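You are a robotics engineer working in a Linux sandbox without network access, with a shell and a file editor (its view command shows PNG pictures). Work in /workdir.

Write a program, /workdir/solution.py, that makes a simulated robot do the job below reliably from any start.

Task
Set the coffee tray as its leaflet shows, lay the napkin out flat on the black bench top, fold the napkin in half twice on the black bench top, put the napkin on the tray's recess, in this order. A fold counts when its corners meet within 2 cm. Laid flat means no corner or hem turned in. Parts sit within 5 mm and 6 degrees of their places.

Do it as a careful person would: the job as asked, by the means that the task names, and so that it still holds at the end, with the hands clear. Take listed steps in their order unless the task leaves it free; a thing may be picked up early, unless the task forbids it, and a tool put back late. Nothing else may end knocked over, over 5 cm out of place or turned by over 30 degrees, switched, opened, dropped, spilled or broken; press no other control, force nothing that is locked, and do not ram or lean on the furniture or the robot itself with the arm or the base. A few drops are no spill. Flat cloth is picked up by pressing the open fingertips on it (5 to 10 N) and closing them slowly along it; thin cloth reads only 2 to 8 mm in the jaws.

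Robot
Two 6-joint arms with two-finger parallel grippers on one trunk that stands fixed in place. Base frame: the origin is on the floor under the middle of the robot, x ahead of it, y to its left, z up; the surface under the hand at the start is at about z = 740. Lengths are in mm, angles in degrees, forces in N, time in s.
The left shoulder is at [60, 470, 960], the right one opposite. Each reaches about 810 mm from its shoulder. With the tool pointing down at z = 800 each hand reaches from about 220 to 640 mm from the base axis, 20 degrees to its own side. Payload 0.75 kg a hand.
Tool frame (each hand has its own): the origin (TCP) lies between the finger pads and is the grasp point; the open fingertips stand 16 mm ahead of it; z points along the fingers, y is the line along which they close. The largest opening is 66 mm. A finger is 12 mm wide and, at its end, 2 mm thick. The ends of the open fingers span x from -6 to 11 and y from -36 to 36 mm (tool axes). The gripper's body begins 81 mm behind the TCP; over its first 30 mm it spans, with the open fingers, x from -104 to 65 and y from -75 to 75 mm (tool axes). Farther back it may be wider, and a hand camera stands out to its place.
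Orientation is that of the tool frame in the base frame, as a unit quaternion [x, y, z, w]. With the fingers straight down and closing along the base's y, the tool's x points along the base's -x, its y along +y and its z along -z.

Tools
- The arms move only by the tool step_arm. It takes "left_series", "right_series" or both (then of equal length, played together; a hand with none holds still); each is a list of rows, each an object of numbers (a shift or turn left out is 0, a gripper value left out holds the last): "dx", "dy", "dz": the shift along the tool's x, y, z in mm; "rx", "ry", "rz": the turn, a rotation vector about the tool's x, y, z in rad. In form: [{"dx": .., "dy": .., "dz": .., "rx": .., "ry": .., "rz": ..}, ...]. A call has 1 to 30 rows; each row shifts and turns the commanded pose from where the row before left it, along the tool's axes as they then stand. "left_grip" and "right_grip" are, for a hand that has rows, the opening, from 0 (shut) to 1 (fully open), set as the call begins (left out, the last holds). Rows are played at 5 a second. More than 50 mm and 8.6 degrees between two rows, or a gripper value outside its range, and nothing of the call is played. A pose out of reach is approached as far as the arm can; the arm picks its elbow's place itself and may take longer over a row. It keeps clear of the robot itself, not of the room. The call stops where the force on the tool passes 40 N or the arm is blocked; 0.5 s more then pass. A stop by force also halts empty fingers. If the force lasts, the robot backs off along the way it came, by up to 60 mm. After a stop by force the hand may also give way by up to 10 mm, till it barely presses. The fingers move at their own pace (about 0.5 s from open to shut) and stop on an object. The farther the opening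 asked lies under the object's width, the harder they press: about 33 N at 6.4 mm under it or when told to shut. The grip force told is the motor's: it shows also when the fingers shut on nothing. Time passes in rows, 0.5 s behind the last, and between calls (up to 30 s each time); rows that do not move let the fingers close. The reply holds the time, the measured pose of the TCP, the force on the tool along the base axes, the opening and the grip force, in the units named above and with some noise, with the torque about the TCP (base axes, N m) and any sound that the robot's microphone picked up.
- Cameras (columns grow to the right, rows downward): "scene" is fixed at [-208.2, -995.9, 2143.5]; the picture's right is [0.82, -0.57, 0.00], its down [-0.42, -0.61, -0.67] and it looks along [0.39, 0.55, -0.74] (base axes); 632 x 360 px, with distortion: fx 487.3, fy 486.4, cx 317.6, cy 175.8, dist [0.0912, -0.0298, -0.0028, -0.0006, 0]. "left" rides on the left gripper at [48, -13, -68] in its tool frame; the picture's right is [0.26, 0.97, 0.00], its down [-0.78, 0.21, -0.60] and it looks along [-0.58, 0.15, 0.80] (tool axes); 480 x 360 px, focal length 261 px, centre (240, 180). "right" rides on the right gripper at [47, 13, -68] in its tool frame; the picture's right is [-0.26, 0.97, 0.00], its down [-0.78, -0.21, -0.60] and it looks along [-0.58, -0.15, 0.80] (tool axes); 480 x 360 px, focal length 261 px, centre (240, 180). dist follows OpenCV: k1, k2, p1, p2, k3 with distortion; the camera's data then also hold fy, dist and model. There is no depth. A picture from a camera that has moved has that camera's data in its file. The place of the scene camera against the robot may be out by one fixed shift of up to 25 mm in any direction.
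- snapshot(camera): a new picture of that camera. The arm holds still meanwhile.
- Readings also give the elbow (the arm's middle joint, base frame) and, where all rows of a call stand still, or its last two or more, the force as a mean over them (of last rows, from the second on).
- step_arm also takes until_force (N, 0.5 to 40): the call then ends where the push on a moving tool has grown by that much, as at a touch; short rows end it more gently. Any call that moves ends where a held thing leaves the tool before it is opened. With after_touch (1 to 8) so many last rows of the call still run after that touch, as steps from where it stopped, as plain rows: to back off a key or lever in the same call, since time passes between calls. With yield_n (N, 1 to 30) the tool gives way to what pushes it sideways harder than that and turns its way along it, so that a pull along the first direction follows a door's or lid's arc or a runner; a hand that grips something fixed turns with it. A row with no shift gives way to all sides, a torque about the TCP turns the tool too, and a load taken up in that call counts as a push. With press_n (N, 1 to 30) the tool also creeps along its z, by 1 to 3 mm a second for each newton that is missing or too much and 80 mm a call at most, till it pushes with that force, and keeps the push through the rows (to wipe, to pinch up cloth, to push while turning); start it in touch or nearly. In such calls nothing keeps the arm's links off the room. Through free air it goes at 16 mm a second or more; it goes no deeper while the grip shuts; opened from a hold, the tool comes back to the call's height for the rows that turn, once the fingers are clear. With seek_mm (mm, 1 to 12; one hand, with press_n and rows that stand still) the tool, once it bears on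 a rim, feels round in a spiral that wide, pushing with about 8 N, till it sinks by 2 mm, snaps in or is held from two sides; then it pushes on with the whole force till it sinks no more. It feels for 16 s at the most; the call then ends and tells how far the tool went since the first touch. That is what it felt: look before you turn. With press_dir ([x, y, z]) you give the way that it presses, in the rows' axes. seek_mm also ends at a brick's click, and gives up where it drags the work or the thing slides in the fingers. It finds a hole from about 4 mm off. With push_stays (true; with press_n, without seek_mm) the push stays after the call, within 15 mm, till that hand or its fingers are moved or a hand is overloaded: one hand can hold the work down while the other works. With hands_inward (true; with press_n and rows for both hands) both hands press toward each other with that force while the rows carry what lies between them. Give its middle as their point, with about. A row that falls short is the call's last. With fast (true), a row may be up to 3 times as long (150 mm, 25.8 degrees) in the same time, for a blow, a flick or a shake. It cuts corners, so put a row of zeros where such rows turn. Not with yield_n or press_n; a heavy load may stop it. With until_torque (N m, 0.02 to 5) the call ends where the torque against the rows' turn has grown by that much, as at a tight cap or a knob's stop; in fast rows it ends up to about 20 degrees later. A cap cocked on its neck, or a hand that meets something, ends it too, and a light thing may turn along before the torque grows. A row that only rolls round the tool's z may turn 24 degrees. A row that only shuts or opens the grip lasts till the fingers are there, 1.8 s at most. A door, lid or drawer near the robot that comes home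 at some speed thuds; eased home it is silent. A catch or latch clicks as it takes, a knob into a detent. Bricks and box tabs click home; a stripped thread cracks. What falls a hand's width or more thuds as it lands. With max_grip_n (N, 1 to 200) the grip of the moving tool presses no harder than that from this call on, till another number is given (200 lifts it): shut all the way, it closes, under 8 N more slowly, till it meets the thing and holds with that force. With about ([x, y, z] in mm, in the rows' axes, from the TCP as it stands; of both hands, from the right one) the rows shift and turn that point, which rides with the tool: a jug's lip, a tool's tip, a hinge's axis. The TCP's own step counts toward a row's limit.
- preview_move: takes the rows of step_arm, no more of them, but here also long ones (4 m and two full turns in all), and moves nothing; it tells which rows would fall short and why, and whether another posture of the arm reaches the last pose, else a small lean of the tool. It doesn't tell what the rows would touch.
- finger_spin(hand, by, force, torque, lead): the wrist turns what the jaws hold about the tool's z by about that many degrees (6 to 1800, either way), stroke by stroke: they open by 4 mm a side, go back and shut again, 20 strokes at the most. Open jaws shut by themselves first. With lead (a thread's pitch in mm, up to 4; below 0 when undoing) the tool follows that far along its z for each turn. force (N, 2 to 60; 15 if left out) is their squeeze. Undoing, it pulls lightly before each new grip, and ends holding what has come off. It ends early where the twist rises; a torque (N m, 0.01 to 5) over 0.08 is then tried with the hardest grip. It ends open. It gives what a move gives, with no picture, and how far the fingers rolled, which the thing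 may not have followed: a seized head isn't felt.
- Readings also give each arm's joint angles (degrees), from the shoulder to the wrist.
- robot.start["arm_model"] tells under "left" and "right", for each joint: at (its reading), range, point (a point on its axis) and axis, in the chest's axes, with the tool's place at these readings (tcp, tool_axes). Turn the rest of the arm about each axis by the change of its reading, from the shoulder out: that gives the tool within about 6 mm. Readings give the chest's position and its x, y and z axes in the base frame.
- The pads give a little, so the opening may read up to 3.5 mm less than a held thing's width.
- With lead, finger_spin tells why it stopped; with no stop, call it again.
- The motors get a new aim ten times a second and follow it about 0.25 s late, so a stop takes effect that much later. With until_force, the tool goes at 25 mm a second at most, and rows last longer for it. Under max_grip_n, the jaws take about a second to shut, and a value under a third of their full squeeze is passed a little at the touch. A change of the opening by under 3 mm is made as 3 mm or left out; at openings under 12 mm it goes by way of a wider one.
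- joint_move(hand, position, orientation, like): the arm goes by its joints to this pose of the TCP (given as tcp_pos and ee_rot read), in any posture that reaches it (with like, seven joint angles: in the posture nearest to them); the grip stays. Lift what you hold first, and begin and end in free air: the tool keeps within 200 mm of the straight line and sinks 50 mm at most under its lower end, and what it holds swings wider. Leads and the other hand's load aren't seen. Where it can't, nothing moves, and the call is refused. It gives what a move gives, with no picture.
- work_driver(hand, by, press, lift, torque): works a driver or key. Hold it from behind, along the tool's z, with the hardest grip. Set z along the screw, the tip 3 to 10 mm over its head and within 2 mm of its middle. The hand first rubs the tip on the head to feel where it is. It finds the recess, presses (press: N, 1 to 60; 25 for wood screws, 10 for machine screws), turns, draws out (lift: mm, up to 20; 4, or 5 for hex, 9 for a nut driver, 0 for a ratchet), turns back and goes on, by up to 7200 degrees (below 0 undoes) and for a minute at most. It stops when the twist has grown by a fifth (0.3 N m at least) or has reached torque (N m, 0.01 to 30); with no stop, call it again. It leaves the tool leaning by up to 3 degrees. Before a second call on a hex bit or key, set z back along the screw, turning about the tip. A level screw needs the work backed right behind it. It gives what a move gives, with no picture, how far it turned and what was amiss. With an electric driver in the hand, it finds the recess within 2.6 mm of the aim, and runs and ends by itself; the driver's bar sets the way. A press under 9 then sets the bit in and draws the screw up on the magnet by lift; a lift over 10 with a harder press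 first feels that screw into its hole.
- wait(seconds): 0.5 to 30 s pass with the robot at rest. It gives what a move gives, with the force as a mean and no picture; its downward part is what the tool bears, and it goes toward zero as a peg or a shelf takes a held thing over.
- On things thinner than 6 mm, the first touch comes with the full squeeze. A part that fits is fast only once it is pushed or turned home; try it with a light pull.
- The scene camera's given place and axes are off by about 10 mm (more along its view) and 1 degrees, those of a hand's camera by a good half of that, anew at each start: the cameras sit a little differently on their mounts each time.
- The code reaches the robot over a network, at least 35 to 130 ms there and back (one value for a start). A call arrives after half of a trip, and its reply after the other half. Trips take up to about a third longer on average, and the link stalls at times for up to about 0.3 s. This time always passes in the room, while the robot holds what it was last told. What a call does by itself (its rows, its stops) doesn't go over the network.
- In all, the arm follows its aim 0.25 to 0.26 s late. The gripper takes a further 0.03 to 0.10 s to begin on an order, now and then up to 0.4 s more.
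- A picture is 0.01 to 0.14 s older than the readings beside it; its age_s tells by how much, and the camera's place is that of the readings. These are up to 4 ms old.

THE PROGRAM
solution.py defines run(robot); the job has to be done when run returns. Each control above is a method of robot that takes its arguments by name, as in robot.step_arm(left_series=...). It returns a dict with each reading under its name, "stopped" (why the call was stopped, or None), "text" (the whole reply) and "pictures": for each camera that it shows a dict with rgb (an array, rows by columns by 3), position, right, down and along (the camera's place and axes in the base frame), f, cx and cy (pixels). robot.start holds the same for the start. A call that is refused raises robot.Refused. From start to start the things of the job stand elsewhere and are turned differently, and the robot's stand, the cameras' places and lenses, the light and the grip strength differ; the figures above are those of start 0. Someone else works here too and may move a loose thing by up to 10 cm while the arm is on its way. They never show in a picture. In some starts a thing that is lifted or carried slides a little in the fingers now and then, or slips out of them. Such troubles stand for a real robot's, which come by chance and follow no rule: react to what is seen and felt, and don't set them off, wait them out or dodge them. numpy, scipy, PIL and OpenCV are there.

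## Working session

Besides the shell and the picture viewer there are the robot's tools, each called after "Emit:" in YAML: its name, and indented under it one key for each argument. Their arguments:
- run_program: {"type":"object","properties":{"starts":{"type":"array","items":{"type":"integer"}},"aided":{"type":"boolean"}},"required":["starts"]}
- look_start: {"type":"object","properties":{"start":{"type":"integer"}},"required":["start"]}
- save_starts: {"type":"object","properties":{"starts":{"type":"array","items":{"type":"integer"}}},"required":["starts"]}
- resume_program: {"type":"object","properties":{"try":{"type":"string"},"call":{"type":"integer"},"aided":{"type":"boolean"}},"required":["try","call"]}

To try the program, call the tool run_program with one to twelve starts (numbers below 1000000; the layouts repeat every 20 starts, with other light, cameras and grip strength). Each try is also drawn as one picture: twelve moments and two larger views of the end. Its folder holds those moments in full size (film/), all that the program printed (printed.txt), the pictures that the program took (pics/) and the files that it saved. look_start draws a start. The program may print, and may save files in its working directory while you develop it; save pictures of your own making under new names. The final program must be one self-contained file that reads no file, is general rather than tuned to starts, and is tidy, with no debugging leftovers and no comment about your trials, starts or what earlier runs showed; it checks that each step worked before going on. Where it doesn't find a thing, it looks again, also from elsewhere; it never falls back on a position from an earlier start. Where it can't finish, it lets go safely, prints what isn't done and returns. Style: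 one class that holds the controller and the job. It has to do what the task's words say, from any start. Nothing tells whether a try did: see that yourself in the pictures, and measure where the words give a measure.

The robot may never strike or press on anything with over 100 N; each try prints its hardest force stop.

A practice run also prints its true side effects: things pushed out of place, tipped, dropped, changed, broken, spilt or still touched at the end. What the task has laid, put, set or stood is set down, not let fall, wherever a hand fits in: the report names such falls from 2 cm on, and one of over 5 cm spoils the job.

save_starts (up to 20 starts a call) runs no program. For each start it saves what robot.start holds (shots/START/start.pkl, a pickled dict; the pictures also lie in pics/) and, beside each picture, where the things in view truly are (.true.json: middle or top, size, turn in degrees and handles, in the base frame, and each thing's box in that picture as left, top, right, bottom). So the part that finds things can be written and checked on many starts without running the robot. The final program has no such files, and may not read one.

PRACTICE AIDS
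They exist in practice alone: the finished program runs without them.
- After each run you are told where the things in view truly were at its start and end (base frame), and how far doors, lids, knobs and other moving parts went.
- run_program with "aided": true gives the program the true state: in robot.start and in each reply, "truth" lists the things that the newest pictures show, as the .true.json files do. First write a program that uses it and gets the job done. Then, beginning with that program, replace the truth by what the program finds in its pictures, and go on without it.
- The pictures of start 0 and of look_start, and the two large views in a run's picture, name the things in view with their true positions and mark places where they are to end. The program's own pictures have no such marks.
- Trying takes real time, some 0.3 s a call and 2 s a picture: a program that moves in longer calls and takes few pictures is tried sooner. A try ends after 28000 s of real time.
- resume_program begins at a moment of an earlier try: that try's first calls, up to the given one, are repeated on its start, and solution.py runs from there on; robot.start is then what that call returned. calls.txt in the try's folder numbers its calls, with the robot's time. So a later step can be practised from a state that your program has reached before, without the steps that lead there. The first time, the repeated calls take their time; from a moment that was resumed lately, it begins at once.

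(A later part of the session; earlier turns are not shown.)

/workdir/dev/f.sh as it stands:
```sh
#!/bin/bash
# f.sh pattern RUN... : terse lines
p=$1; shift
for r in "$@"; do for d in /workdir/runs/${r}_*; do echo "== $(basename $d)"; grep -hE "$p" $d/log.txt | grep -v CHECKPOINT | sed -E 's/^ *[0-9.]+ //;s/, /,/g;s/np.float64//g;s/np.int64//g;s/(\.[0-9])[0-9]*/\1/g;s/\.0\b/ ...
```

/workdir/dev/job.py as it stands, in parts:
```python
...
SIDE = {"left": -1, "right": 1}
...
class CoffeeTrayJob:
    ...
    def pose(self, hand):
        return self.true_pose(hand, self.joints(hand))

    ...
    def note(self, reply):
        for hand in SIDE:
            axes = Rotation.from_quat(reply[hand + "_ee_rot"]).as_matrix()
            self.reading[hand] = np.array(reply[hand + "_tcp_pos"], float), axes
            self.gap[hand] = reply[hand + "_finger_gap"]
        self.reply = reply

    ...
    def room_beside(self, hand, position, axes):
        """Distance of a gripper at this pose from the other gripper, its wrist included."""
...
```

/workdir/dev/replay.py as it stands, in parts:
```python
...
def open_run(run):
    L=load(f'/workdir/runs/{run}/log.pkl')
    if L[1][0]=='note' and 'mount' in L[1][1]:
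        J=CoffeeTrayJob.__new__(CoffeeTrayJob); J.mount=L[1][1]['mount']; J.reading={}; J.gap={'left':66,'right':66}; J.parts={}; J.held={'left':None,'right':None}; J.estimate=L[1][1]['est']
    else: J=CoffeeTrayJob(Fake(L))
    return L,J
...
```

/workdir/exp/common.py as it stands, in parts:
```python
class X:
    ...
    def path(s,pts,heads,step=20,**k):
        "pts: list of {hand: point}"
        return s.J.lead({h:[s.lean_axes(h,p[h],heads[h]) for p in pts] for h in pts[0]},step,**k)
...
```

```bash
cd /workdir && cat dev/lib.py dev/all.py dev/m.py; ls runs | tail -20
```

```text
import numpy as np, pickle, time
from scipy.spatial.transform import Rotation as Rot
class Rec:
    """wraps robot and records calls"""
    def __init__(s, robot):
        s.r=robot; s.Refused=robot.Refused; s.start=robot.start; s.f=open('log.pkl','wb'); s.n=0
        pickle.dump(('start',{},robot.start),s.f); s.f.flush()
    def __getattr__(s,name):
        fn=getattr(s.r,name)
        def call(**kw):
            rep=fn(**kw); s.n+=1
            pickle.dump((name,kw,{k:v for k,v in rep.items()}),s.f); s.f.flush()
            return rep
        return call
    def note(s,tag,**kw):
        pickle.dump(('note',dict(tag=tag,**kw),{}),s.f); s.f.flush()
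def load(p):
    out=[]
    with open(p,'rb') as f:
        while True:
            try: out.append(pickle.load(f))
            except EOFError: break
    return out
DOWN=np.array([[-1,0,0],[0,1,0],[0,0,-1.]])
def Rz(d): return Rot.from_euler('z',d,degrees=True).as_matrix()
def Ry(d): return Rot.from_euler('y',d,degrees=True).as_matrix()
def Rx(d): return Rot.from_euler('x',d,degrees=True).as_matrix()
def pose(r,h): return np.array(r[h+'_tcp_pos'],float), Rot.from_quat(r[h+'_ee_rot']).as_matrix()
def rows_between(p0,R0,p1,R1,step=40,ang=7.5):
    rv=Rot.from_matrix(R0.T@R1).as_rotvec()
    n=int(max(1,np.ceil(np.linalg.norm(p1-p0)/step),np.ceil(np.degrees(np.linalg.norm(rv))/ang)))
    rows=[];R=R0
    for i in range(n):
        d=R.T@(p1-p0)/n
        rows.append(dict(dx=d[0],dy=d[1],dz=d[2],rx=rv[0]/n,ry=rv[1]/n,rz=rv[2]/n))
        R=R@Rot.from_rotvec(rv/n).as_matrix()
    return [{k:float(v) for k,v in r.items()} for r in rows]
SG={'left':-1,'right':1}
def rx(a): c,s=np.cos(a),np.sin(a); return np.array([[1,0,0],[0,c,-s],[0,s,c]])
def ry(a): c,s=np.cos(a),np.sin(a); return np.array([[c,0,s],[0,1,0],[-s,0,c]])
def rz(a): c,s=np.cos(a),np.sin(a); return np.array([[c,-s,0],[s,c,0],[0,0,1]])
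def shoulder(h): return np.array([60,-470*SG[h],960.])
def fk(h,q):
    """q: 6 joint angles in degrees"""
    s=SG[h]; q=np.radians(q)
    R=rz(s*q[0])@ry(q[1]); p=shoulder(h)+R@[60,0,300.]
    R=R@ry(q[2]); p=p+R@[0,0,300.]
    R=R@rz(s*q[3])@ry(q[4])@rz(s*q[5])
    return p+R@[0,0,200.],R
def ik(h,p,R):
    s=SG[h]; w=p-200*R[:,2]-shoulder(h)
    d=np.linalg.norm(w); L1=np.hypot(60,300); L2=300
    c=(d*d-L1*L1-L2*L2)/(2*L1*L2)
    if abs(c)>1: return None
    e=np.arccos(c); off=np.arctan2(60,300)
    hd=np.arctan2(w[1],w[0]); a=np.arctan2(np.hypot(w[0],w[1]),w[2])-np.arctan2(L2*np.sin(e),L1+L2*np.cos(e))
    q2=a-off; q3=e+off
    M=(rz(hd)@ry(q2+q3)).T@R
    q5=np.arccos(np.clip(M[2,2],-1,1)); q4=np.arctan2(M[1,2],M[0,2]); q6=np.arctan2(M[2,1],-M[2,0])
    return np.degrees([s*hd,q2,q3,s*q4,q5,s*q6])
def q6(r,h): return np.delete(np.array(r[h+'_joint angles'],float),2)
class Arms:
    def __init__(s,robot):
        s.robot=robot; s.r=robot.start
        s.cmd={h:pose(s.r,h) for h in SG}
        s.cam={}
        for h in SG:
            p,R=pose(s.r,h); c=s.r['pictures'][h]
            s.cam[h]=(R.T@(c['position']-p),R.T@np.stack([c['right'],c['down'],c['along']],1))
    def go(s,h,p,R,grip=None,**kw):
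        p=np.array(p,float)
        rows=rows_between(*s.cmd[h],p,R)
        return s.play(h,rows,p,R,grip,**kw)
    def play(s,h,rows,p,R,grip=None,**kw):
        for i in range(0,len(rows),30):
            a={h+'_series':rows[i:i+30]}
            if grip is not None: a[h+'_grip']=grip
            s.r=s.robot.step_arm(**a,**kw)
            if s.r['stopped']: print('stopped',s.r['stopped'])
        s.cmd[h]=(p,R); return s.r
    def goq(s,h,p,R,grip=None):
        p=np.array(p,float)
        q0=ik(h,*s.cmd[h]); q1=ik(h,p,R)
        if q1 is None: print('no ik',p); return None
        n=int(max(2,np.ceil(np.abs(q1-q0).max()/5)))
        rows=[];a=s.cmd[h]
        for i in range(1,n+1):
            b=fk(h,q0+(q1-q0)*i/n); rows+=rows_between(*a,*b,step=49,ang=8.5); a=b
        return s.play(h,rows,p,R,grip)
    def snap(s,c):
        s.r=s.robot.snapshot(camera=c); return s.r['pictures'][c]
    def aim(s,h,target,dist,R):
        """tool position so that camera axis hits target at dist"""
        cp,cR=s.cam[h]
        return np.array(target,float)-dist*(R@cR[:,2])-R@cp
def tool(yaw,tilt=0,flip=False):
    return Rz(yaw)@Ry(-tilt)@DOWN@(Rz(180) if flip else np.eye(3))
def save(J,robot,tag,**extra):
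    st={k:v for k,v in J.__dict__.items() if k not in('robot','reply','picture','mosaic','skins')}
    pickle.dump((st,extra),open(f'ck_{tag}.pkl','wb')); robot.note('ck',est=J.estimate,cov=J.covariance,mount=J.mount); J.log('CHECKPOINT',tag,'call',robot.n)
def restore(cls,robot,run,tag,n=0):
    J=cls.__new__(cls); st,extra=pickle.load(open(f'/workdir/runs/{run}/ck_{tag}.pkl','rb')); J.friction={h:np.zeros((2,6)) for h in SG}; J.adrift=set(); J.skins={}; J.sightings=[]; J.done=[]; J.parts={}; J.trace=[]; J.heading={}; J.twist={}; J.slant={h:0 for h in SG}; J.__dict__.update(st); J.robot=robot; J.reply=robot.start; robot.n=n
    robot.note('ck',est=J.estimate,cov=J.covariance,mount=J.mount); return J,extra
"all.py cols scale pattern rundir... : one row per run of its maps matching pattern"
import sys,glob,re,cv2,numpy as np
cols,scale,pat=int(sys.argv[1]),float(sys.argv[2]),sys.argv[3]; rows=[]
D=[d for a in sys.argv[4:] for d in sorted(glob.glob('/workdir/runs/%s*'%a),key=lambda d:int(d.split('start')[1]))]
for d in D:
    M=sorted([m for m in glob.glob(d+'/map_*') if re.search(pat,m.split('/')[-1])],key=lambda m:int(re.search(r'map_(\d+)',m)[1])); row=[]
    for m in M[:cols]:
        im=cv2.imread(m)[10:440,50:510]
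        im=cv2.resize(im,None,fx=scale,fy=scale,interpolation=cv2.INTER_AREA); cv2.putText(im,d.split('start')[1]+' '+m.split('map_')[1][:-4],(2,im.shape[0]-4),0,.4,(0,255,255)); row.append(im)
    if row: rows.append(np.hstack(row+[0*row[0]]*(cols-len(row))))
cv2.imwrite('/tmp/m.png',np.vstack(rows))
"m.py cols scale RUN pattern : montage of the maps and peeks of a run"
import sys,glob,re,cv2,numpy as np
cols,scale,run,pat=int(sys.argv[1]),float(sys.argv[2]),sys.argv[3],sys.argv[4]
F=[f for d in sorted(glob.glob('/workdir/runs/%s*'%run)) for f in sorted(glob.glob(d+'/map_*')+glob.glob(d+'/peek_*')+glob.glob(d+'/air_*'),key=lambda m:int(re.search(r'_(\d+)_',m.split('/')[-1])[1])) if re.search(pat,f.split('/')[-1])]
ims=[]
for f in F:
    im=cv2.imread(f); im=im[0:450,40:520] if 'map_' in f else im; c=np.zeros((450 if any('map_' in g for g in F) else 360,480,3),np.uint8)
    if im.shape[1]>480: im=im[:,76:556]
    c[:im.shape[0],:im.shape[1]]=im; c=cv2.resize(c,None,fx=scale,fy=scale,interpolation=cv2.INTER_AREA); cv2.putText(c,f.split('start')[1][:-4].replace('/map','').replace('/peek',''),(2,c.shape[0]-4),0,.4,(0,255,255)); ims.append(c)
ims+=[0*ims[0]]*(-len(ims)%cols)
cv2.imwrite('/tmp/m.png',np.vstack([np.hstack(ims[k:k+cols]) for k in range(0,len(ims),cols)]))
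064_start7
065_start7
066_start7
067_start7
068_start7
069_start7
070_start7
071_start7
072_start7
073_start7
074_start7
075_start0
075_start11
075_start13
075_start2
075_start4
075_start5
075_start7
075_start9
076_start9
```

```bash
cd /workdir && python3 dev/all.py 10 0.42 'survey' 075_start0 075_start2 075_start4 075_start5 075_start7 075_start9 075_start11 075_start13; cat src/30_tray.py | sed -n 1,60p
```

```text
    # ---------------------------------------------------------------- tray and calibration

    def on_tray(self, points, pose=None):
        """Base coordinates of points given in the tray's frame."""
        x, y, yaw = self.estimate[TRAY_POSE] if pose is None else pose
        return np.asarray(points, float) @ turn("z", yaw).T + [x, y, 0.0]

    def to_tray(self, points, pose=None):
        x, y, yaw = self.estimate[TRAY_POSE] if pose is None else pose
        return (np.asarray(points, float) - [x, y, 0.0]) @ turn("z", yaw)

    @property
    def bench(self):
        """The tray's pose when first seen, which is the bench's frame."""
        return self.sightings[0].tray if self.sightings else self.estimate[TRAY_POSE]

    @staticmethod
    def tray_edges(eye):
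        """Points and outward normals of the tray's outline and seats, and which belong to the outline."""
        points, normals = [], []
        for axis, count in ((0, 32), (1, 48)):
            for sign in (-1, 1):
                side = np.zeros((count, 3))
                side[:, axis] = sign * TRAY_HALF[axis]
                side[:, 1 - axis] = np.linspace(-1, 1, count) * (TRAY_HALF[1 - axis] - 4)
                side[:, 2] = np.where(side[:, 0] > PLATE_U, PLATE_Z, RIM_Z)
                if sign * eye[axis] > TRAY_HALF[axis]:
                    side[:, 2] = BENCH_Z
                points.append(side)
                normals.append(np.tile(np.eye(3)[axis] * sign, (count, 1)))
        ring = direction(np.arange(0, 360, 11.25))
        for u, v, radius in SEATS.values():
            points.append([u, v, PLATE_Z] + radius * ring)
            normals.append(ring)
        points = np.vstack(points)
        return points, np.vstack(normals), np.arange(len(points)) < 160

    @staticmethod
    def redness(rgb):
        return np.log((rgb[..., 0] + 8) / (rgb[..., 2] + 8))

    def find_tray(self, views):
        """Rough pose of the tray: an oak-coloured rectangle with the dark bench around it."""
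        pitch = 5.0
        grid = self.level_grid((150, -600), (900, 600), PLATE_Z, pitch)
        oak, dark, seen = (np.zeros(grid.shape[:2], np.float32) for _ in range(3))
        for view in views:
            rgb, free = self.from_above(view, view.rgb, grid), self.from_above(view, self.tray_free(view), grid)
            red, green = self.redness(rgb), np.log((rgb[..., 1] + 8) / (rgb[..., 2] + 8))
            oak += free * ((red > 0.18) & (red < 0.85) & (green > 0.3 * red) & (green < 0.8 * red))
            dark += free * ((red < 0.12) & (rgb.mean(2) < 120))
            seen += free
        within, without = (1.6 * oak - 0.6 * seen) / np.maximum(seen, 1), (dark - oak) / np.maximum(seen, 1)
        best = -np.inf
        for yaw in range(-30, 31, 2):
            local = np.abs(self.level_grid((-225, -225), (226, 226), 0.0, pitch) @ turn("z", yaw))[..., :2]
            outside = (local - TRAY_HALF).max(-1)
            inside, around = np.float32(outside < 0), np.float32((outside > 0) & (outside < 25))
            score = (cv2.filter2D(within, -1, inside / inside.sum(), borderType=cv2.BORDER_CONSTANT)
                     + 0.4 * cv2.filter2D(without, -1, around / around.sum(), borderType=cv2.BORDER_CONSTANT))
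```

View /tmp/m.png

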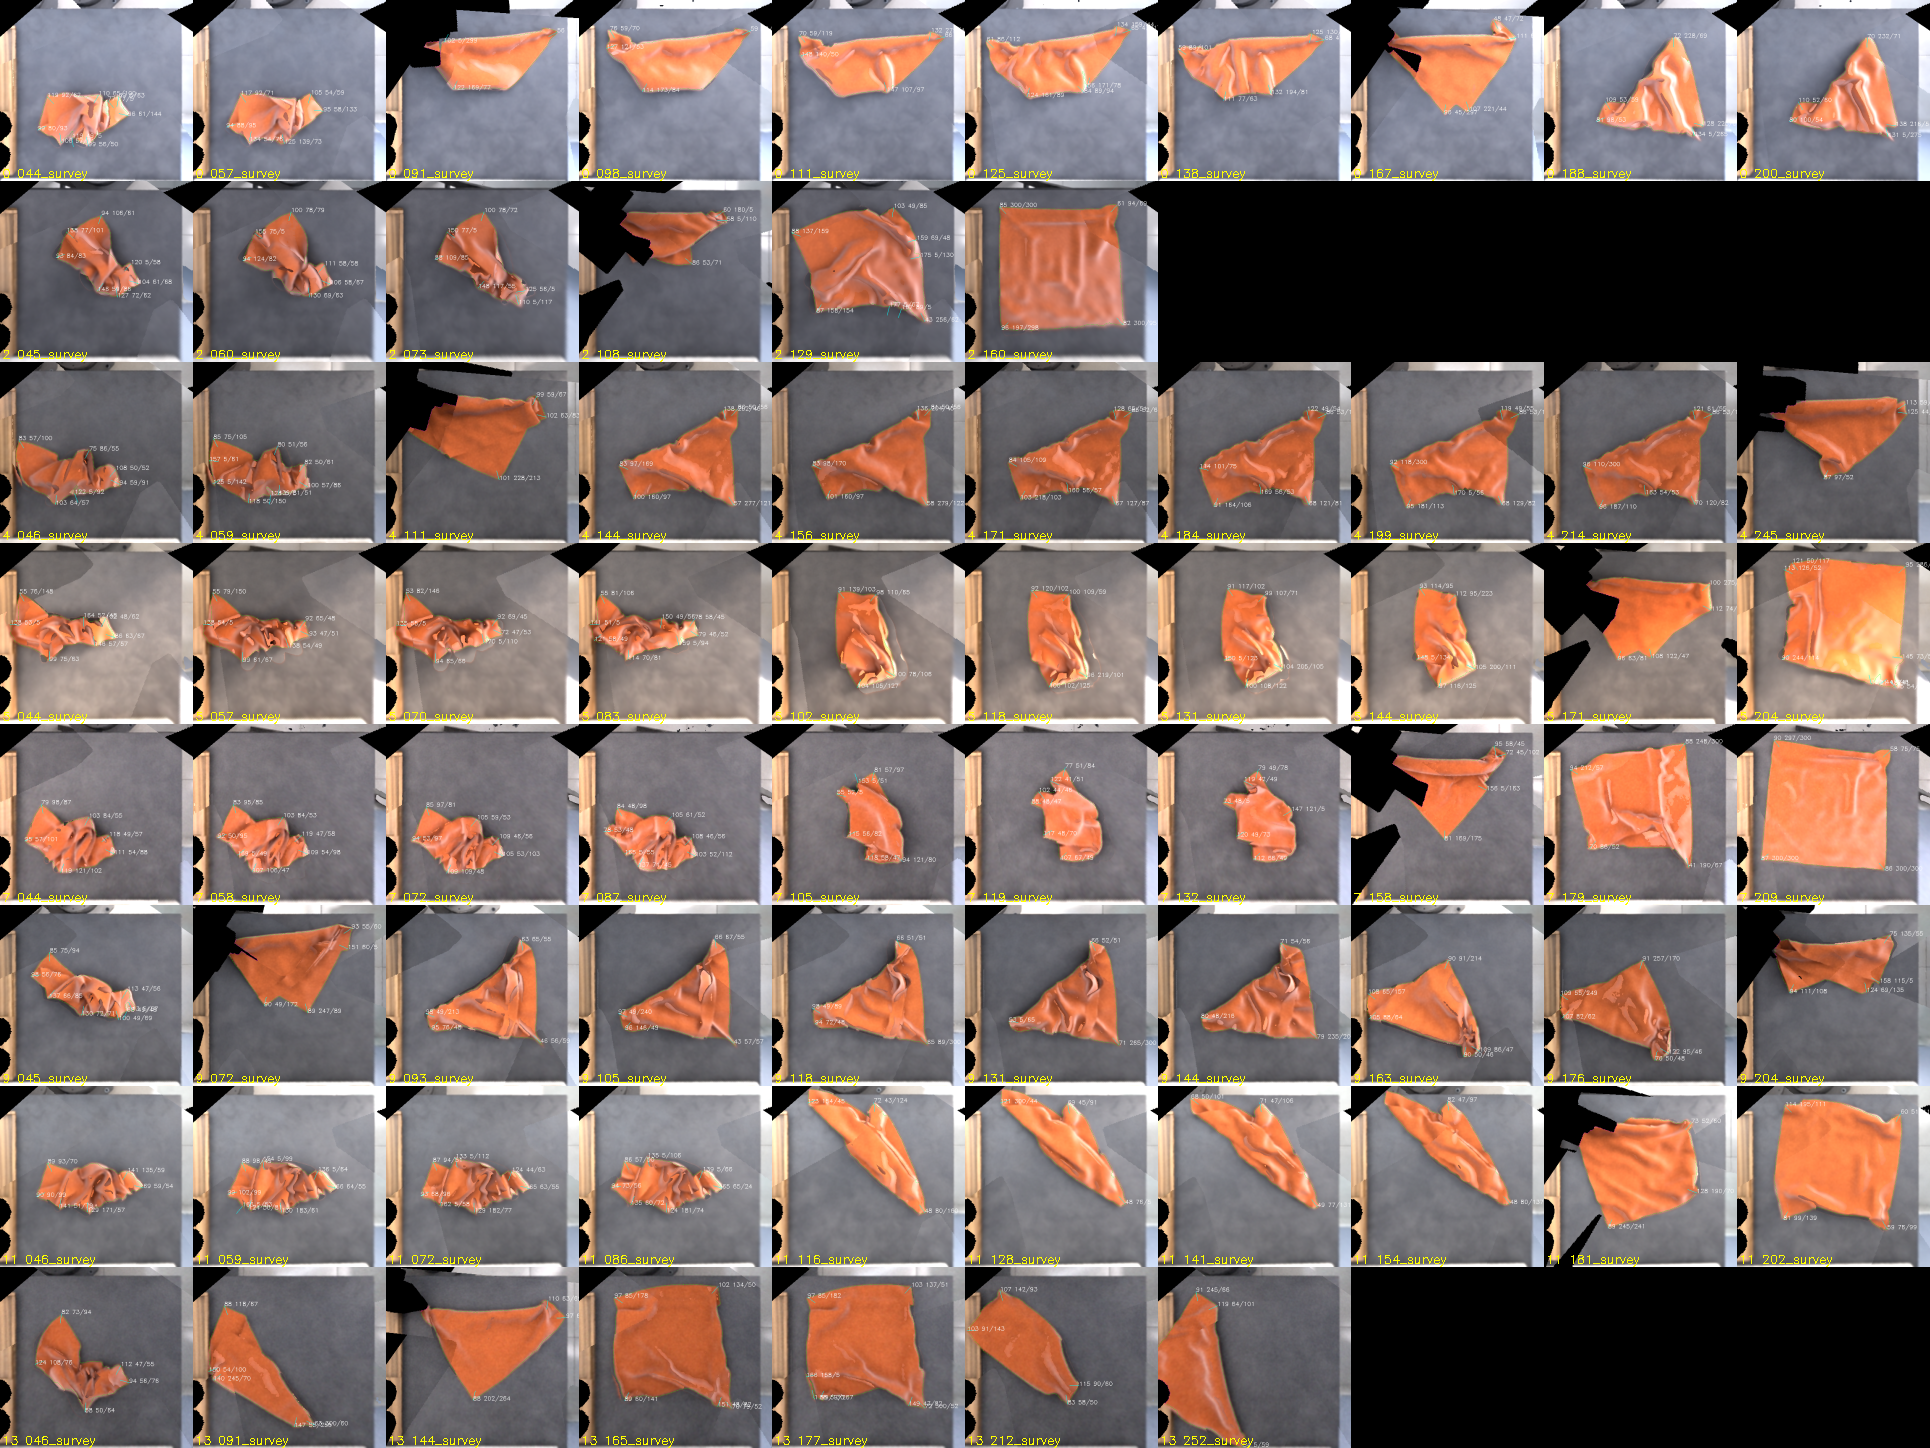

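```bash
cd /workdir && ls runs/068_start7 runs/069_start7 runs/070_start7 runs/073_start7 | head -70; python3 - <<'E'
import cv2,glob,numpy as np
F=[f for r in ('068','069','070','071','072','073') for f in sorted(glob.glob(f'runs/{r}_start7/peek_*_c*.png'))]
print(F)
ims=[cv2.imread(f) for f in F]
ims+=[0*ims[0]]*(-len(ims)%3)
cv2.imwrite('/tmp/m.png',np.vstack([np.hstack(ims[k:k+3]) for k in range(0,len(ims),3)]))
E
bash dev/f.sh "SPREAD|VARIANT" 069 070 071 072 073
```

```text
runs/068_start7:
calls.txt
ck_f1.pkl
ck_f2.pkl
ck_view.pkl
film
film.png
log.pkl
log.txt
map_231_laidl.png
map_232_laidr.png
map_234_laidl.png
map_235_laidr.png
map_249_survey.png
peek_263_c.png
pics
printed.txt
solution.py

runs/069_start7:
calls.txt
ck_f2.pkl
film
film.png
log.pkl
log.txt
peek_264_c.png
pics
printed.txt
solution.py

runs/070_start7:
calls.txt
ck_f2.pkl
film
film.png
log.pkl
log.txt
peek_264_c.png
pics
printed.txt
solution.py

runs/073_start7:
calls.txt
ck_f3.pkl
film
film.png
log.pkl
log.txt
map_267_nearr.png
peek_277_o.png
peek_283_c.png
pics
printed.txt
solution.py
['runs/068_start7/peek_263_c.png', 'runs/069_start7/peek_264_c.png', 'runs/070_start7/peek_264_c.png', 'runs/071_start7/peek_263_c.png', 'runs/072_start7/peek_264_c.png', 'runs/073_start7/peek_283_c.png']
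== 069_start7
#249 VARIANT ['50','44','10','0','190']
#264 f2 SPREAD 17
== 070_start7
#249 VARIANT ['74','44','10','0','190']
#264 f2 SPREAD 14
== 071_start7
#249 VARIANT ['100','44','10','0','200']
#263 f2 SPREAD 52
== 072_start7
#249 VARIANT ['74','66','10','0','190']
#264 f2 SPREAD 101
== 073_start7
#264 VARIANT ['20','40','10','-90','50']
#283 f3 SPREAD 14
```

View /tmp/m.png

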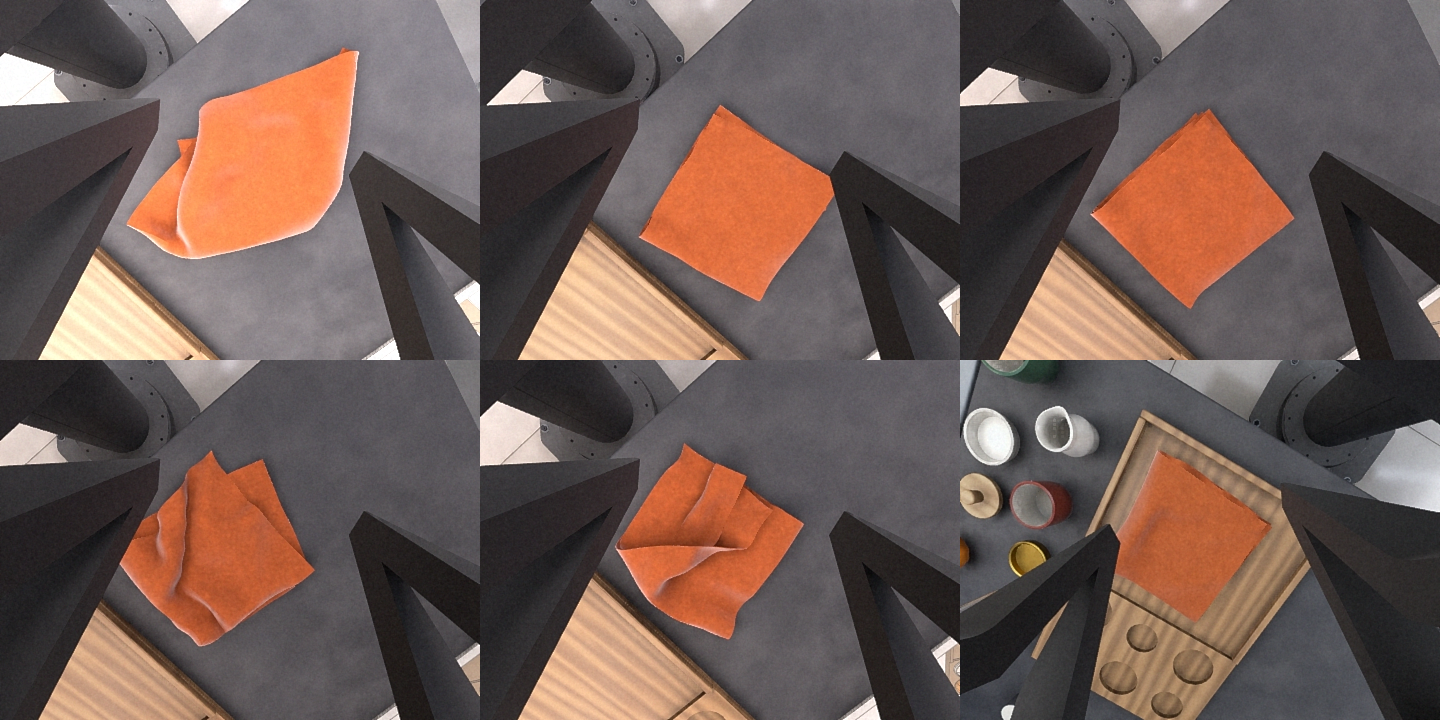

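```bash
cd /workdir && grep -n -B6 -A6 "STOPPED" runs/075_start9/log.txt | cut -c1-220 | head -50; for d in runs/075_*; do echo $d $(grep -c STOPPED $d/log.txt); done; grep -h STOPPED runs/075_start{0,13,4,5,11,7,2}/log.txt | cut -c1-200 | head -30
```

```text
77- 396.6 #194 press right 37.9 [1.32 1.43 4.14] [-3.2, -5.7, 9.6] 70 70 12
78- 400.4 #196 firm right 2.0 [0.89 3.1  4.12] [-2.8, -4.0, 9.8] 70 70 12
79- 400.4 #196 CHECKPOINT tail2 call 196
80- 413.0 #198 TRUTH laid [[149, 299, 7], [169, 264, 1], [25, 39, 3], [53, 45, 0]] 0.33 771.0
81- 421.4 #204 TRUTH survey 0.31 [[413, 341, 747], [433, 307, 741], [289, 85, 742], [317, 91, 740]] 0.33 769.0
82- 424.8 #206 arch right 30 25
83: 426.2 #207 STOPPED stopped in row 4 (right hand): the force on the tool passed its limit at 40 N (the readings are from after the stop); the commanded pose is now the measured one []
84: 427.4 #208 STOPPED None ['row 3 (row 3: the arm would meet the other arm; short by 28.0 mm and 4.0 degrees)']
85- 432.3 #212 TRUTH survey 0.29 [[413, 341, 747], [433, 307, 741], [298, 74, 745], [319, 89, 741]] 0.33 769.0
86- 432.3 #212 CHECKPOINT c3 call 212
87- 432.3 #212 hem 44 [ 78. 200.]
88- 432.3 #212 TRUTH from [[72, 95, 7], [92, 61, 1], [-42, -171, 5], [-21, -156, 1]] 0.33 769.0
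89- 432.3 #212 arch left 25 25
90- 441.5 #217 press left 36.0 [ 2.08 -1.19  2.93] [2.2, -1.4, 9.3] 13 13 0
91- 445.5 #219 firm left 2.0 [1.84 0.18 2.7 ] [-0.2, 1.3, 7.6] 13 13 0
92: 455.4 #221 STOPPED None ['row 13 (row 13: the arm would meet the other arm; short by 11.0 mm and 0.0 degrees)']
93- 458.7 #224 TRUTH near [[-45, 26, 225], [69, 16, 65], [72, 25, 37], [-15, 89, 179]] 0.15 1064.0
94- 458.7 #224 tail [407. 421.] 558 120
95- 458.7 #224 TRUTH tail [[-451, -395, 225], [-336, -405, 65], [-333, -396, 37], [-421, -332, 179]] 0.15 1064.0
96- 477.2 #233 TRUTH survey 0.22 [[302, 116, 741], [341, 56, 753], [320, 61, 760], [300, 179, 741]] 0.23 782.0
97- 477.2 #233 CHECKPOINT c9 call 233
runs/075_start0 0
runs/075_start11 0
runs/075_start13 0
runs/075_start2 0
runs/075_start4 2
runs/075_start5 1
runs/075_start7 0
runs/075_start9 3
 428.8 #207 STOPPED stopped in row 3 (left hand): the held thing left the tool; the commanded pose is now the measured one []
 590.3 #286 STOPPED stopped in row 5 (left hand): the held thing left the tool; the commanded pose is now the measured one []
 391.5 #194 STOPPED None ['row 1 (row 1: the arm is stretched; short by 0.0 mm and 3.0 degrees)']
```

```bash
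cd /workdir && cat dev/replay.py dev/dry.py; cat dev/65_spread_loop.py | sed -n 1,400p | grep -n "def " 
```

```text
import sys; sys.path.insert(0,'/workdir/dev')
from lib import load, pickle
import job, numpy as np, cv2
from job import *
from mont import mont
np.set_printoptions(precision=2,suppress=True,linewidth=200)
class Fake:
    Refused=Exception
    def __init__(s,L): s.start=L[0][2]
def open_run(run):
    L=load(f'/workdir/runs/{run}/log.pkl')
    if L[1][0]=='note' and 'mount' in L[1][1]:
        J=CoffeeTrayJob.__new__(CoffeeTrayJob); J.mount=L[1][1]['mount']; J.reading={}; J.gap={'left':66,'right':66}; J.parts={}; J.held={'left':None,'right':None}; J.estimate=L[1][1]['est']
    else: J=CoffeeTrayJob(Fake(L))
    return L,J
def views(L,J,setcal=True):
    """yields (index, call number, view, last note)"""
    note=None; n=0
    for i,(name,kw,r) in enumerate(L):
        if name=='note':
            note=kw
            if setcal and 'est' in kw: J.estimate=kw['est'].copy(); J.covariance=kw['cov'].copy()
            continue
        n+=name!='start'
        if 'left_tcp_pos' in r: J.note(r)
        if name=='snapshot':
            v=J.make_view(kw['camera'],r['pictures'][kw['camera']]); v.raw=r['pictures'][kw['camera']]['rgb']; v.truth=r.get('truth'); v.n=n
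            yield i,n,v,note
def bgr(rgb): return np.clip(rgb,0,255).astype(np.uint8)[...,::-1].copy()
"""dry.py RUN CALL : runs solution.py against a crude stand-in (ideal arms, napkin drawn as a still quad) to catch coding errors"""
import sys,os,runpy,numpy as np,cv2,time; sys.path.insert(0,'/workdir/dev')
from lib import load,Rot
import job
L=load(f'/workdir/runs/{sys.argv[1]}/log.pkl'); N=int(sys.argv[2])
calls=[r for n,k,r in L if n!='note']; first=int(sys.argv[3]) if len(sys.argv)>3 else 0
calls=calls[:N-first+1]
class Dry:
    class Refused(Exception): pass
    def __init__(s):
        s.state=dict(next(r for r in calls[::-1] if 'left_tcp_pos' in r)); s.state.pop('pictures',None); s.start={**calls[0],**s.state}
        s.truth=next((r['truth'] for r in calls[::-1] if any(t['name']=='napkin' for t in r.get('truth') or [])),[])
        s.mount=job.CoffeeTrayJob(type('F',(),{'start':load('/workdir/runs/035_start2/log.pkl')[0][2]})).mount; s.n=0; s.rows=0
    def rep(s,**k): s.n+=1; return {**s.state,'stopped':None,'truth':s.truth,**k}
    def pose(s,h): return np.array(s.state[h+'_tcp_pos'],float),Rot.from_quat(s.state[h+'_ee_rot']).as_matrix()
    def step_arm(s,**kw):
        for h in ('left','right'):
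            p,R=s.pose(h)
            for r in kw.get(h+'_series',[]):
                d=np.array([r.get(k,0) for k in('dx','dy','dz')]); w=[r.get(k,0) for k in('rx','ry','rz')]
                assert np.linalg.norm(d)<50.01*(3 if kw.get('fast') else 1) and np.isfinite(d).all(); p=p+R@d; R=R@Rot.from_rotvec(w).as_matrix(); s.rows+=1
            s.state[h+'_tcp_pos']=p; s.state[h+'_ee_rot']=Rot.from_matrix(R).as_quat(); s.state[h+'_ft_force']=[0,0,float(np.clip(748-(p+16*R[:,2])[2],0,20))*3]; s.state.pop(h+'_mean force',None)
            if h+'_grip' in kw: s.state[h+'_finger_gap']=max(2,66*kw[h+'_grip'])
        return s.rep()
    def joint_move(s,hand,position,orientation,like=None): s.state[hand+'_tcp_pos']=position; s.state[hand+'_ee_rot']=orientation; return s.rep()
    def wait(s,**k): return s.rep()
    def snapshot(s,camera):
        h='left' if camera=='scene' else camera
        p,R=s.pose(h); e=p+R@s.mount[h][0]; A=R@s.mount[h][1]; im=np.full((360,480,3),70,np.uint8)
        for t in s.truth:
            if t['name']=='napkin':
                c=np.array(t['own_corners'],float); c=c if t['lies_open']>0.6 else np.array(t['centre'])+np.array([[-74,-74,0],[74,-74,0],[74,74,0],[-74,74,0]])*[1,2 if t['lies_open']>.35 else 1,1]; c[:,2]=741; l=(c-e)@A; l[:,2]=np.maximum(l[:,2],5); cv2.fillPoly(im,[(l[:,:2]/l[:,2:]*261+[240,180]).astype(np.int32)],(220,110,50))
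        s.n+=1; return dict(stopped=None,truth=s.truth,pictures={camera:dict(rgb=im,position=e,right=A[:,0],down=A[:,1],along=A[:,2],f=261,cx=240,cy=180)})
os.makedirs('/tmp/dry',exist_ok=True); os.chdir('/tmp/dry'); os.system('rm -f /tmp/dry/*'); r=Dry(); t=time.time()
runpy.run_path('/workdir/solution.py')['run'](r); print('dry ok: calls',r.n,'rows',r.rows,'cpu',round(time.time()-t))
4:    def survey_napkin(self):
15:    def corner_flaw(corner):
19:    def corner_at(self, hand, corner):
33:    def hold_point(corner, deeper=0.0):
37:    def within_reach(self, hand, corner, askew=90.0):
41:    def take_corner(self, hand, corner):
52:    def tow_route(self, corner, goal):
68:    def tow(self, route, force=7.0):
79:    def first_corner(self, outline):
102:    def second_corner(self, outline, first):
117:    def hoist(self, spacing, stroke, heading):
128:    def lay_toward(self, spacing):
134:    def lay_away(self, spacing):
139:    def release(self):
150:    def heap_up(self, outline):
159:    def lay_again(self, outline):
184:    def square_of(self, outline):
190:    def drag(self, point, shift, skim=0.0):
```

```bash
cd /workdir && python3 dev/build.py >/dev/null; python3 - <<'E'
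import sys; sys.path.insert(0,'/workdir/dev')
from replay import *
L,J=open_run('075_start9'); n=0
for name,kw,r in L:
    if name=='note': continue
    n+=name!='start'
    if 200<=n<=209 and 'left_tcp_pos' in r:
        J.note(r); print(n,name,*[(h[0],J.reading[h][0].round(),(J.reading[h][0]-200*J.reading[h][1][:,2]).round(),np.round(r[h+'_elbow'])) for h in SIDE],r['right_ft_force'],r['left_ft_force'],round(J.room_beside('right',*J.pose('right'))) if np.isfinite(J.room_beside('right',*J.pose('right'))) else None)
E
```

```text
200 step_arm ('l', array([307., 371., 842.]), array([ 315.,  371., 1042.]), array([ 122.,  446., 1259.])) ('r', array([319.,  89., 760.]), array([311.,  65., 959.]), array([ 187., -200., 1026.])) [-3.1, -8.5, 5.4] [-0.3, -0.2, -4.6] 106
201 step_arm ('l', array([ 363.,  282., 1086.]), array([ 410.,  268., 1280.]), array([ 151.,  417., 1247.])) ('r', array([319.,  89., 760.]), array([311.,  65., 959.]), array([ 187., -200., 1026.])) [-2.3, -7.5, 6.4] [-6.4, 3.6, -4.8] None
203 step_arm ('l', array([ 414.,  117., 1062.]), array([ 431.,  124., 1261.]), array([ 222.,  319., 1171.])) ('r', array([319.,  89., 760.]), array([311.,  65., 959.]), array([ 187., -200., 1026.])) [-1.4, -6.7, 6.0] [-8.6, 8.0, -4.2] 72
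205 step_arm ('l', array([ 414.,  117., 1062.]), array([ 431.,  124., 1262.]), array([ 222.,  319., 1171.])) ('r', array([320.,  88., 762.]), array([312.,  65., 960.]), array([ 187., -200., 1025.])) [-5.6, -13.2, 1.7] [-7.1, 7.1, -3.3] 71
206 step_arm ('l', array([ 414.,  117., 1062.]), array([ 431.,  124., 1262.]), array([ 222.,  319., 1171.])) ('r', array([319.,  84., 843.]), array([ 311.,   61., 1041.]), array([ 183., -209., 1062.])) [0.4, 2.0, -5.0] [-6.7, 7.0, -4.2] 46
207 step_arm ('l', array([ 413.,  116., 1064.]), array([ 430.,  125., 1263.]), array([ 222.,  319., 1171.])) ('r', array([330.,  71., 906.]), array([ 316.,   36., 1102.]), array([ 181., -231., 1109.])) [-2.8, -6.4, 0.3] [-7.3, 6.1, -4.2] 0
208 step_arm ('l', array([ 370.,  117., 1065.]), array([ 366.,  117., 1265.]), array([ 173.,  340., 1213.])) ('r', array([310.,  80., 903.]), array([ 299.,   45., 1099.]), array([ 173., -227., 1107.])) [-7.8, -4.7, -4.8] [13.9, -2.3, 11.5] 0
```

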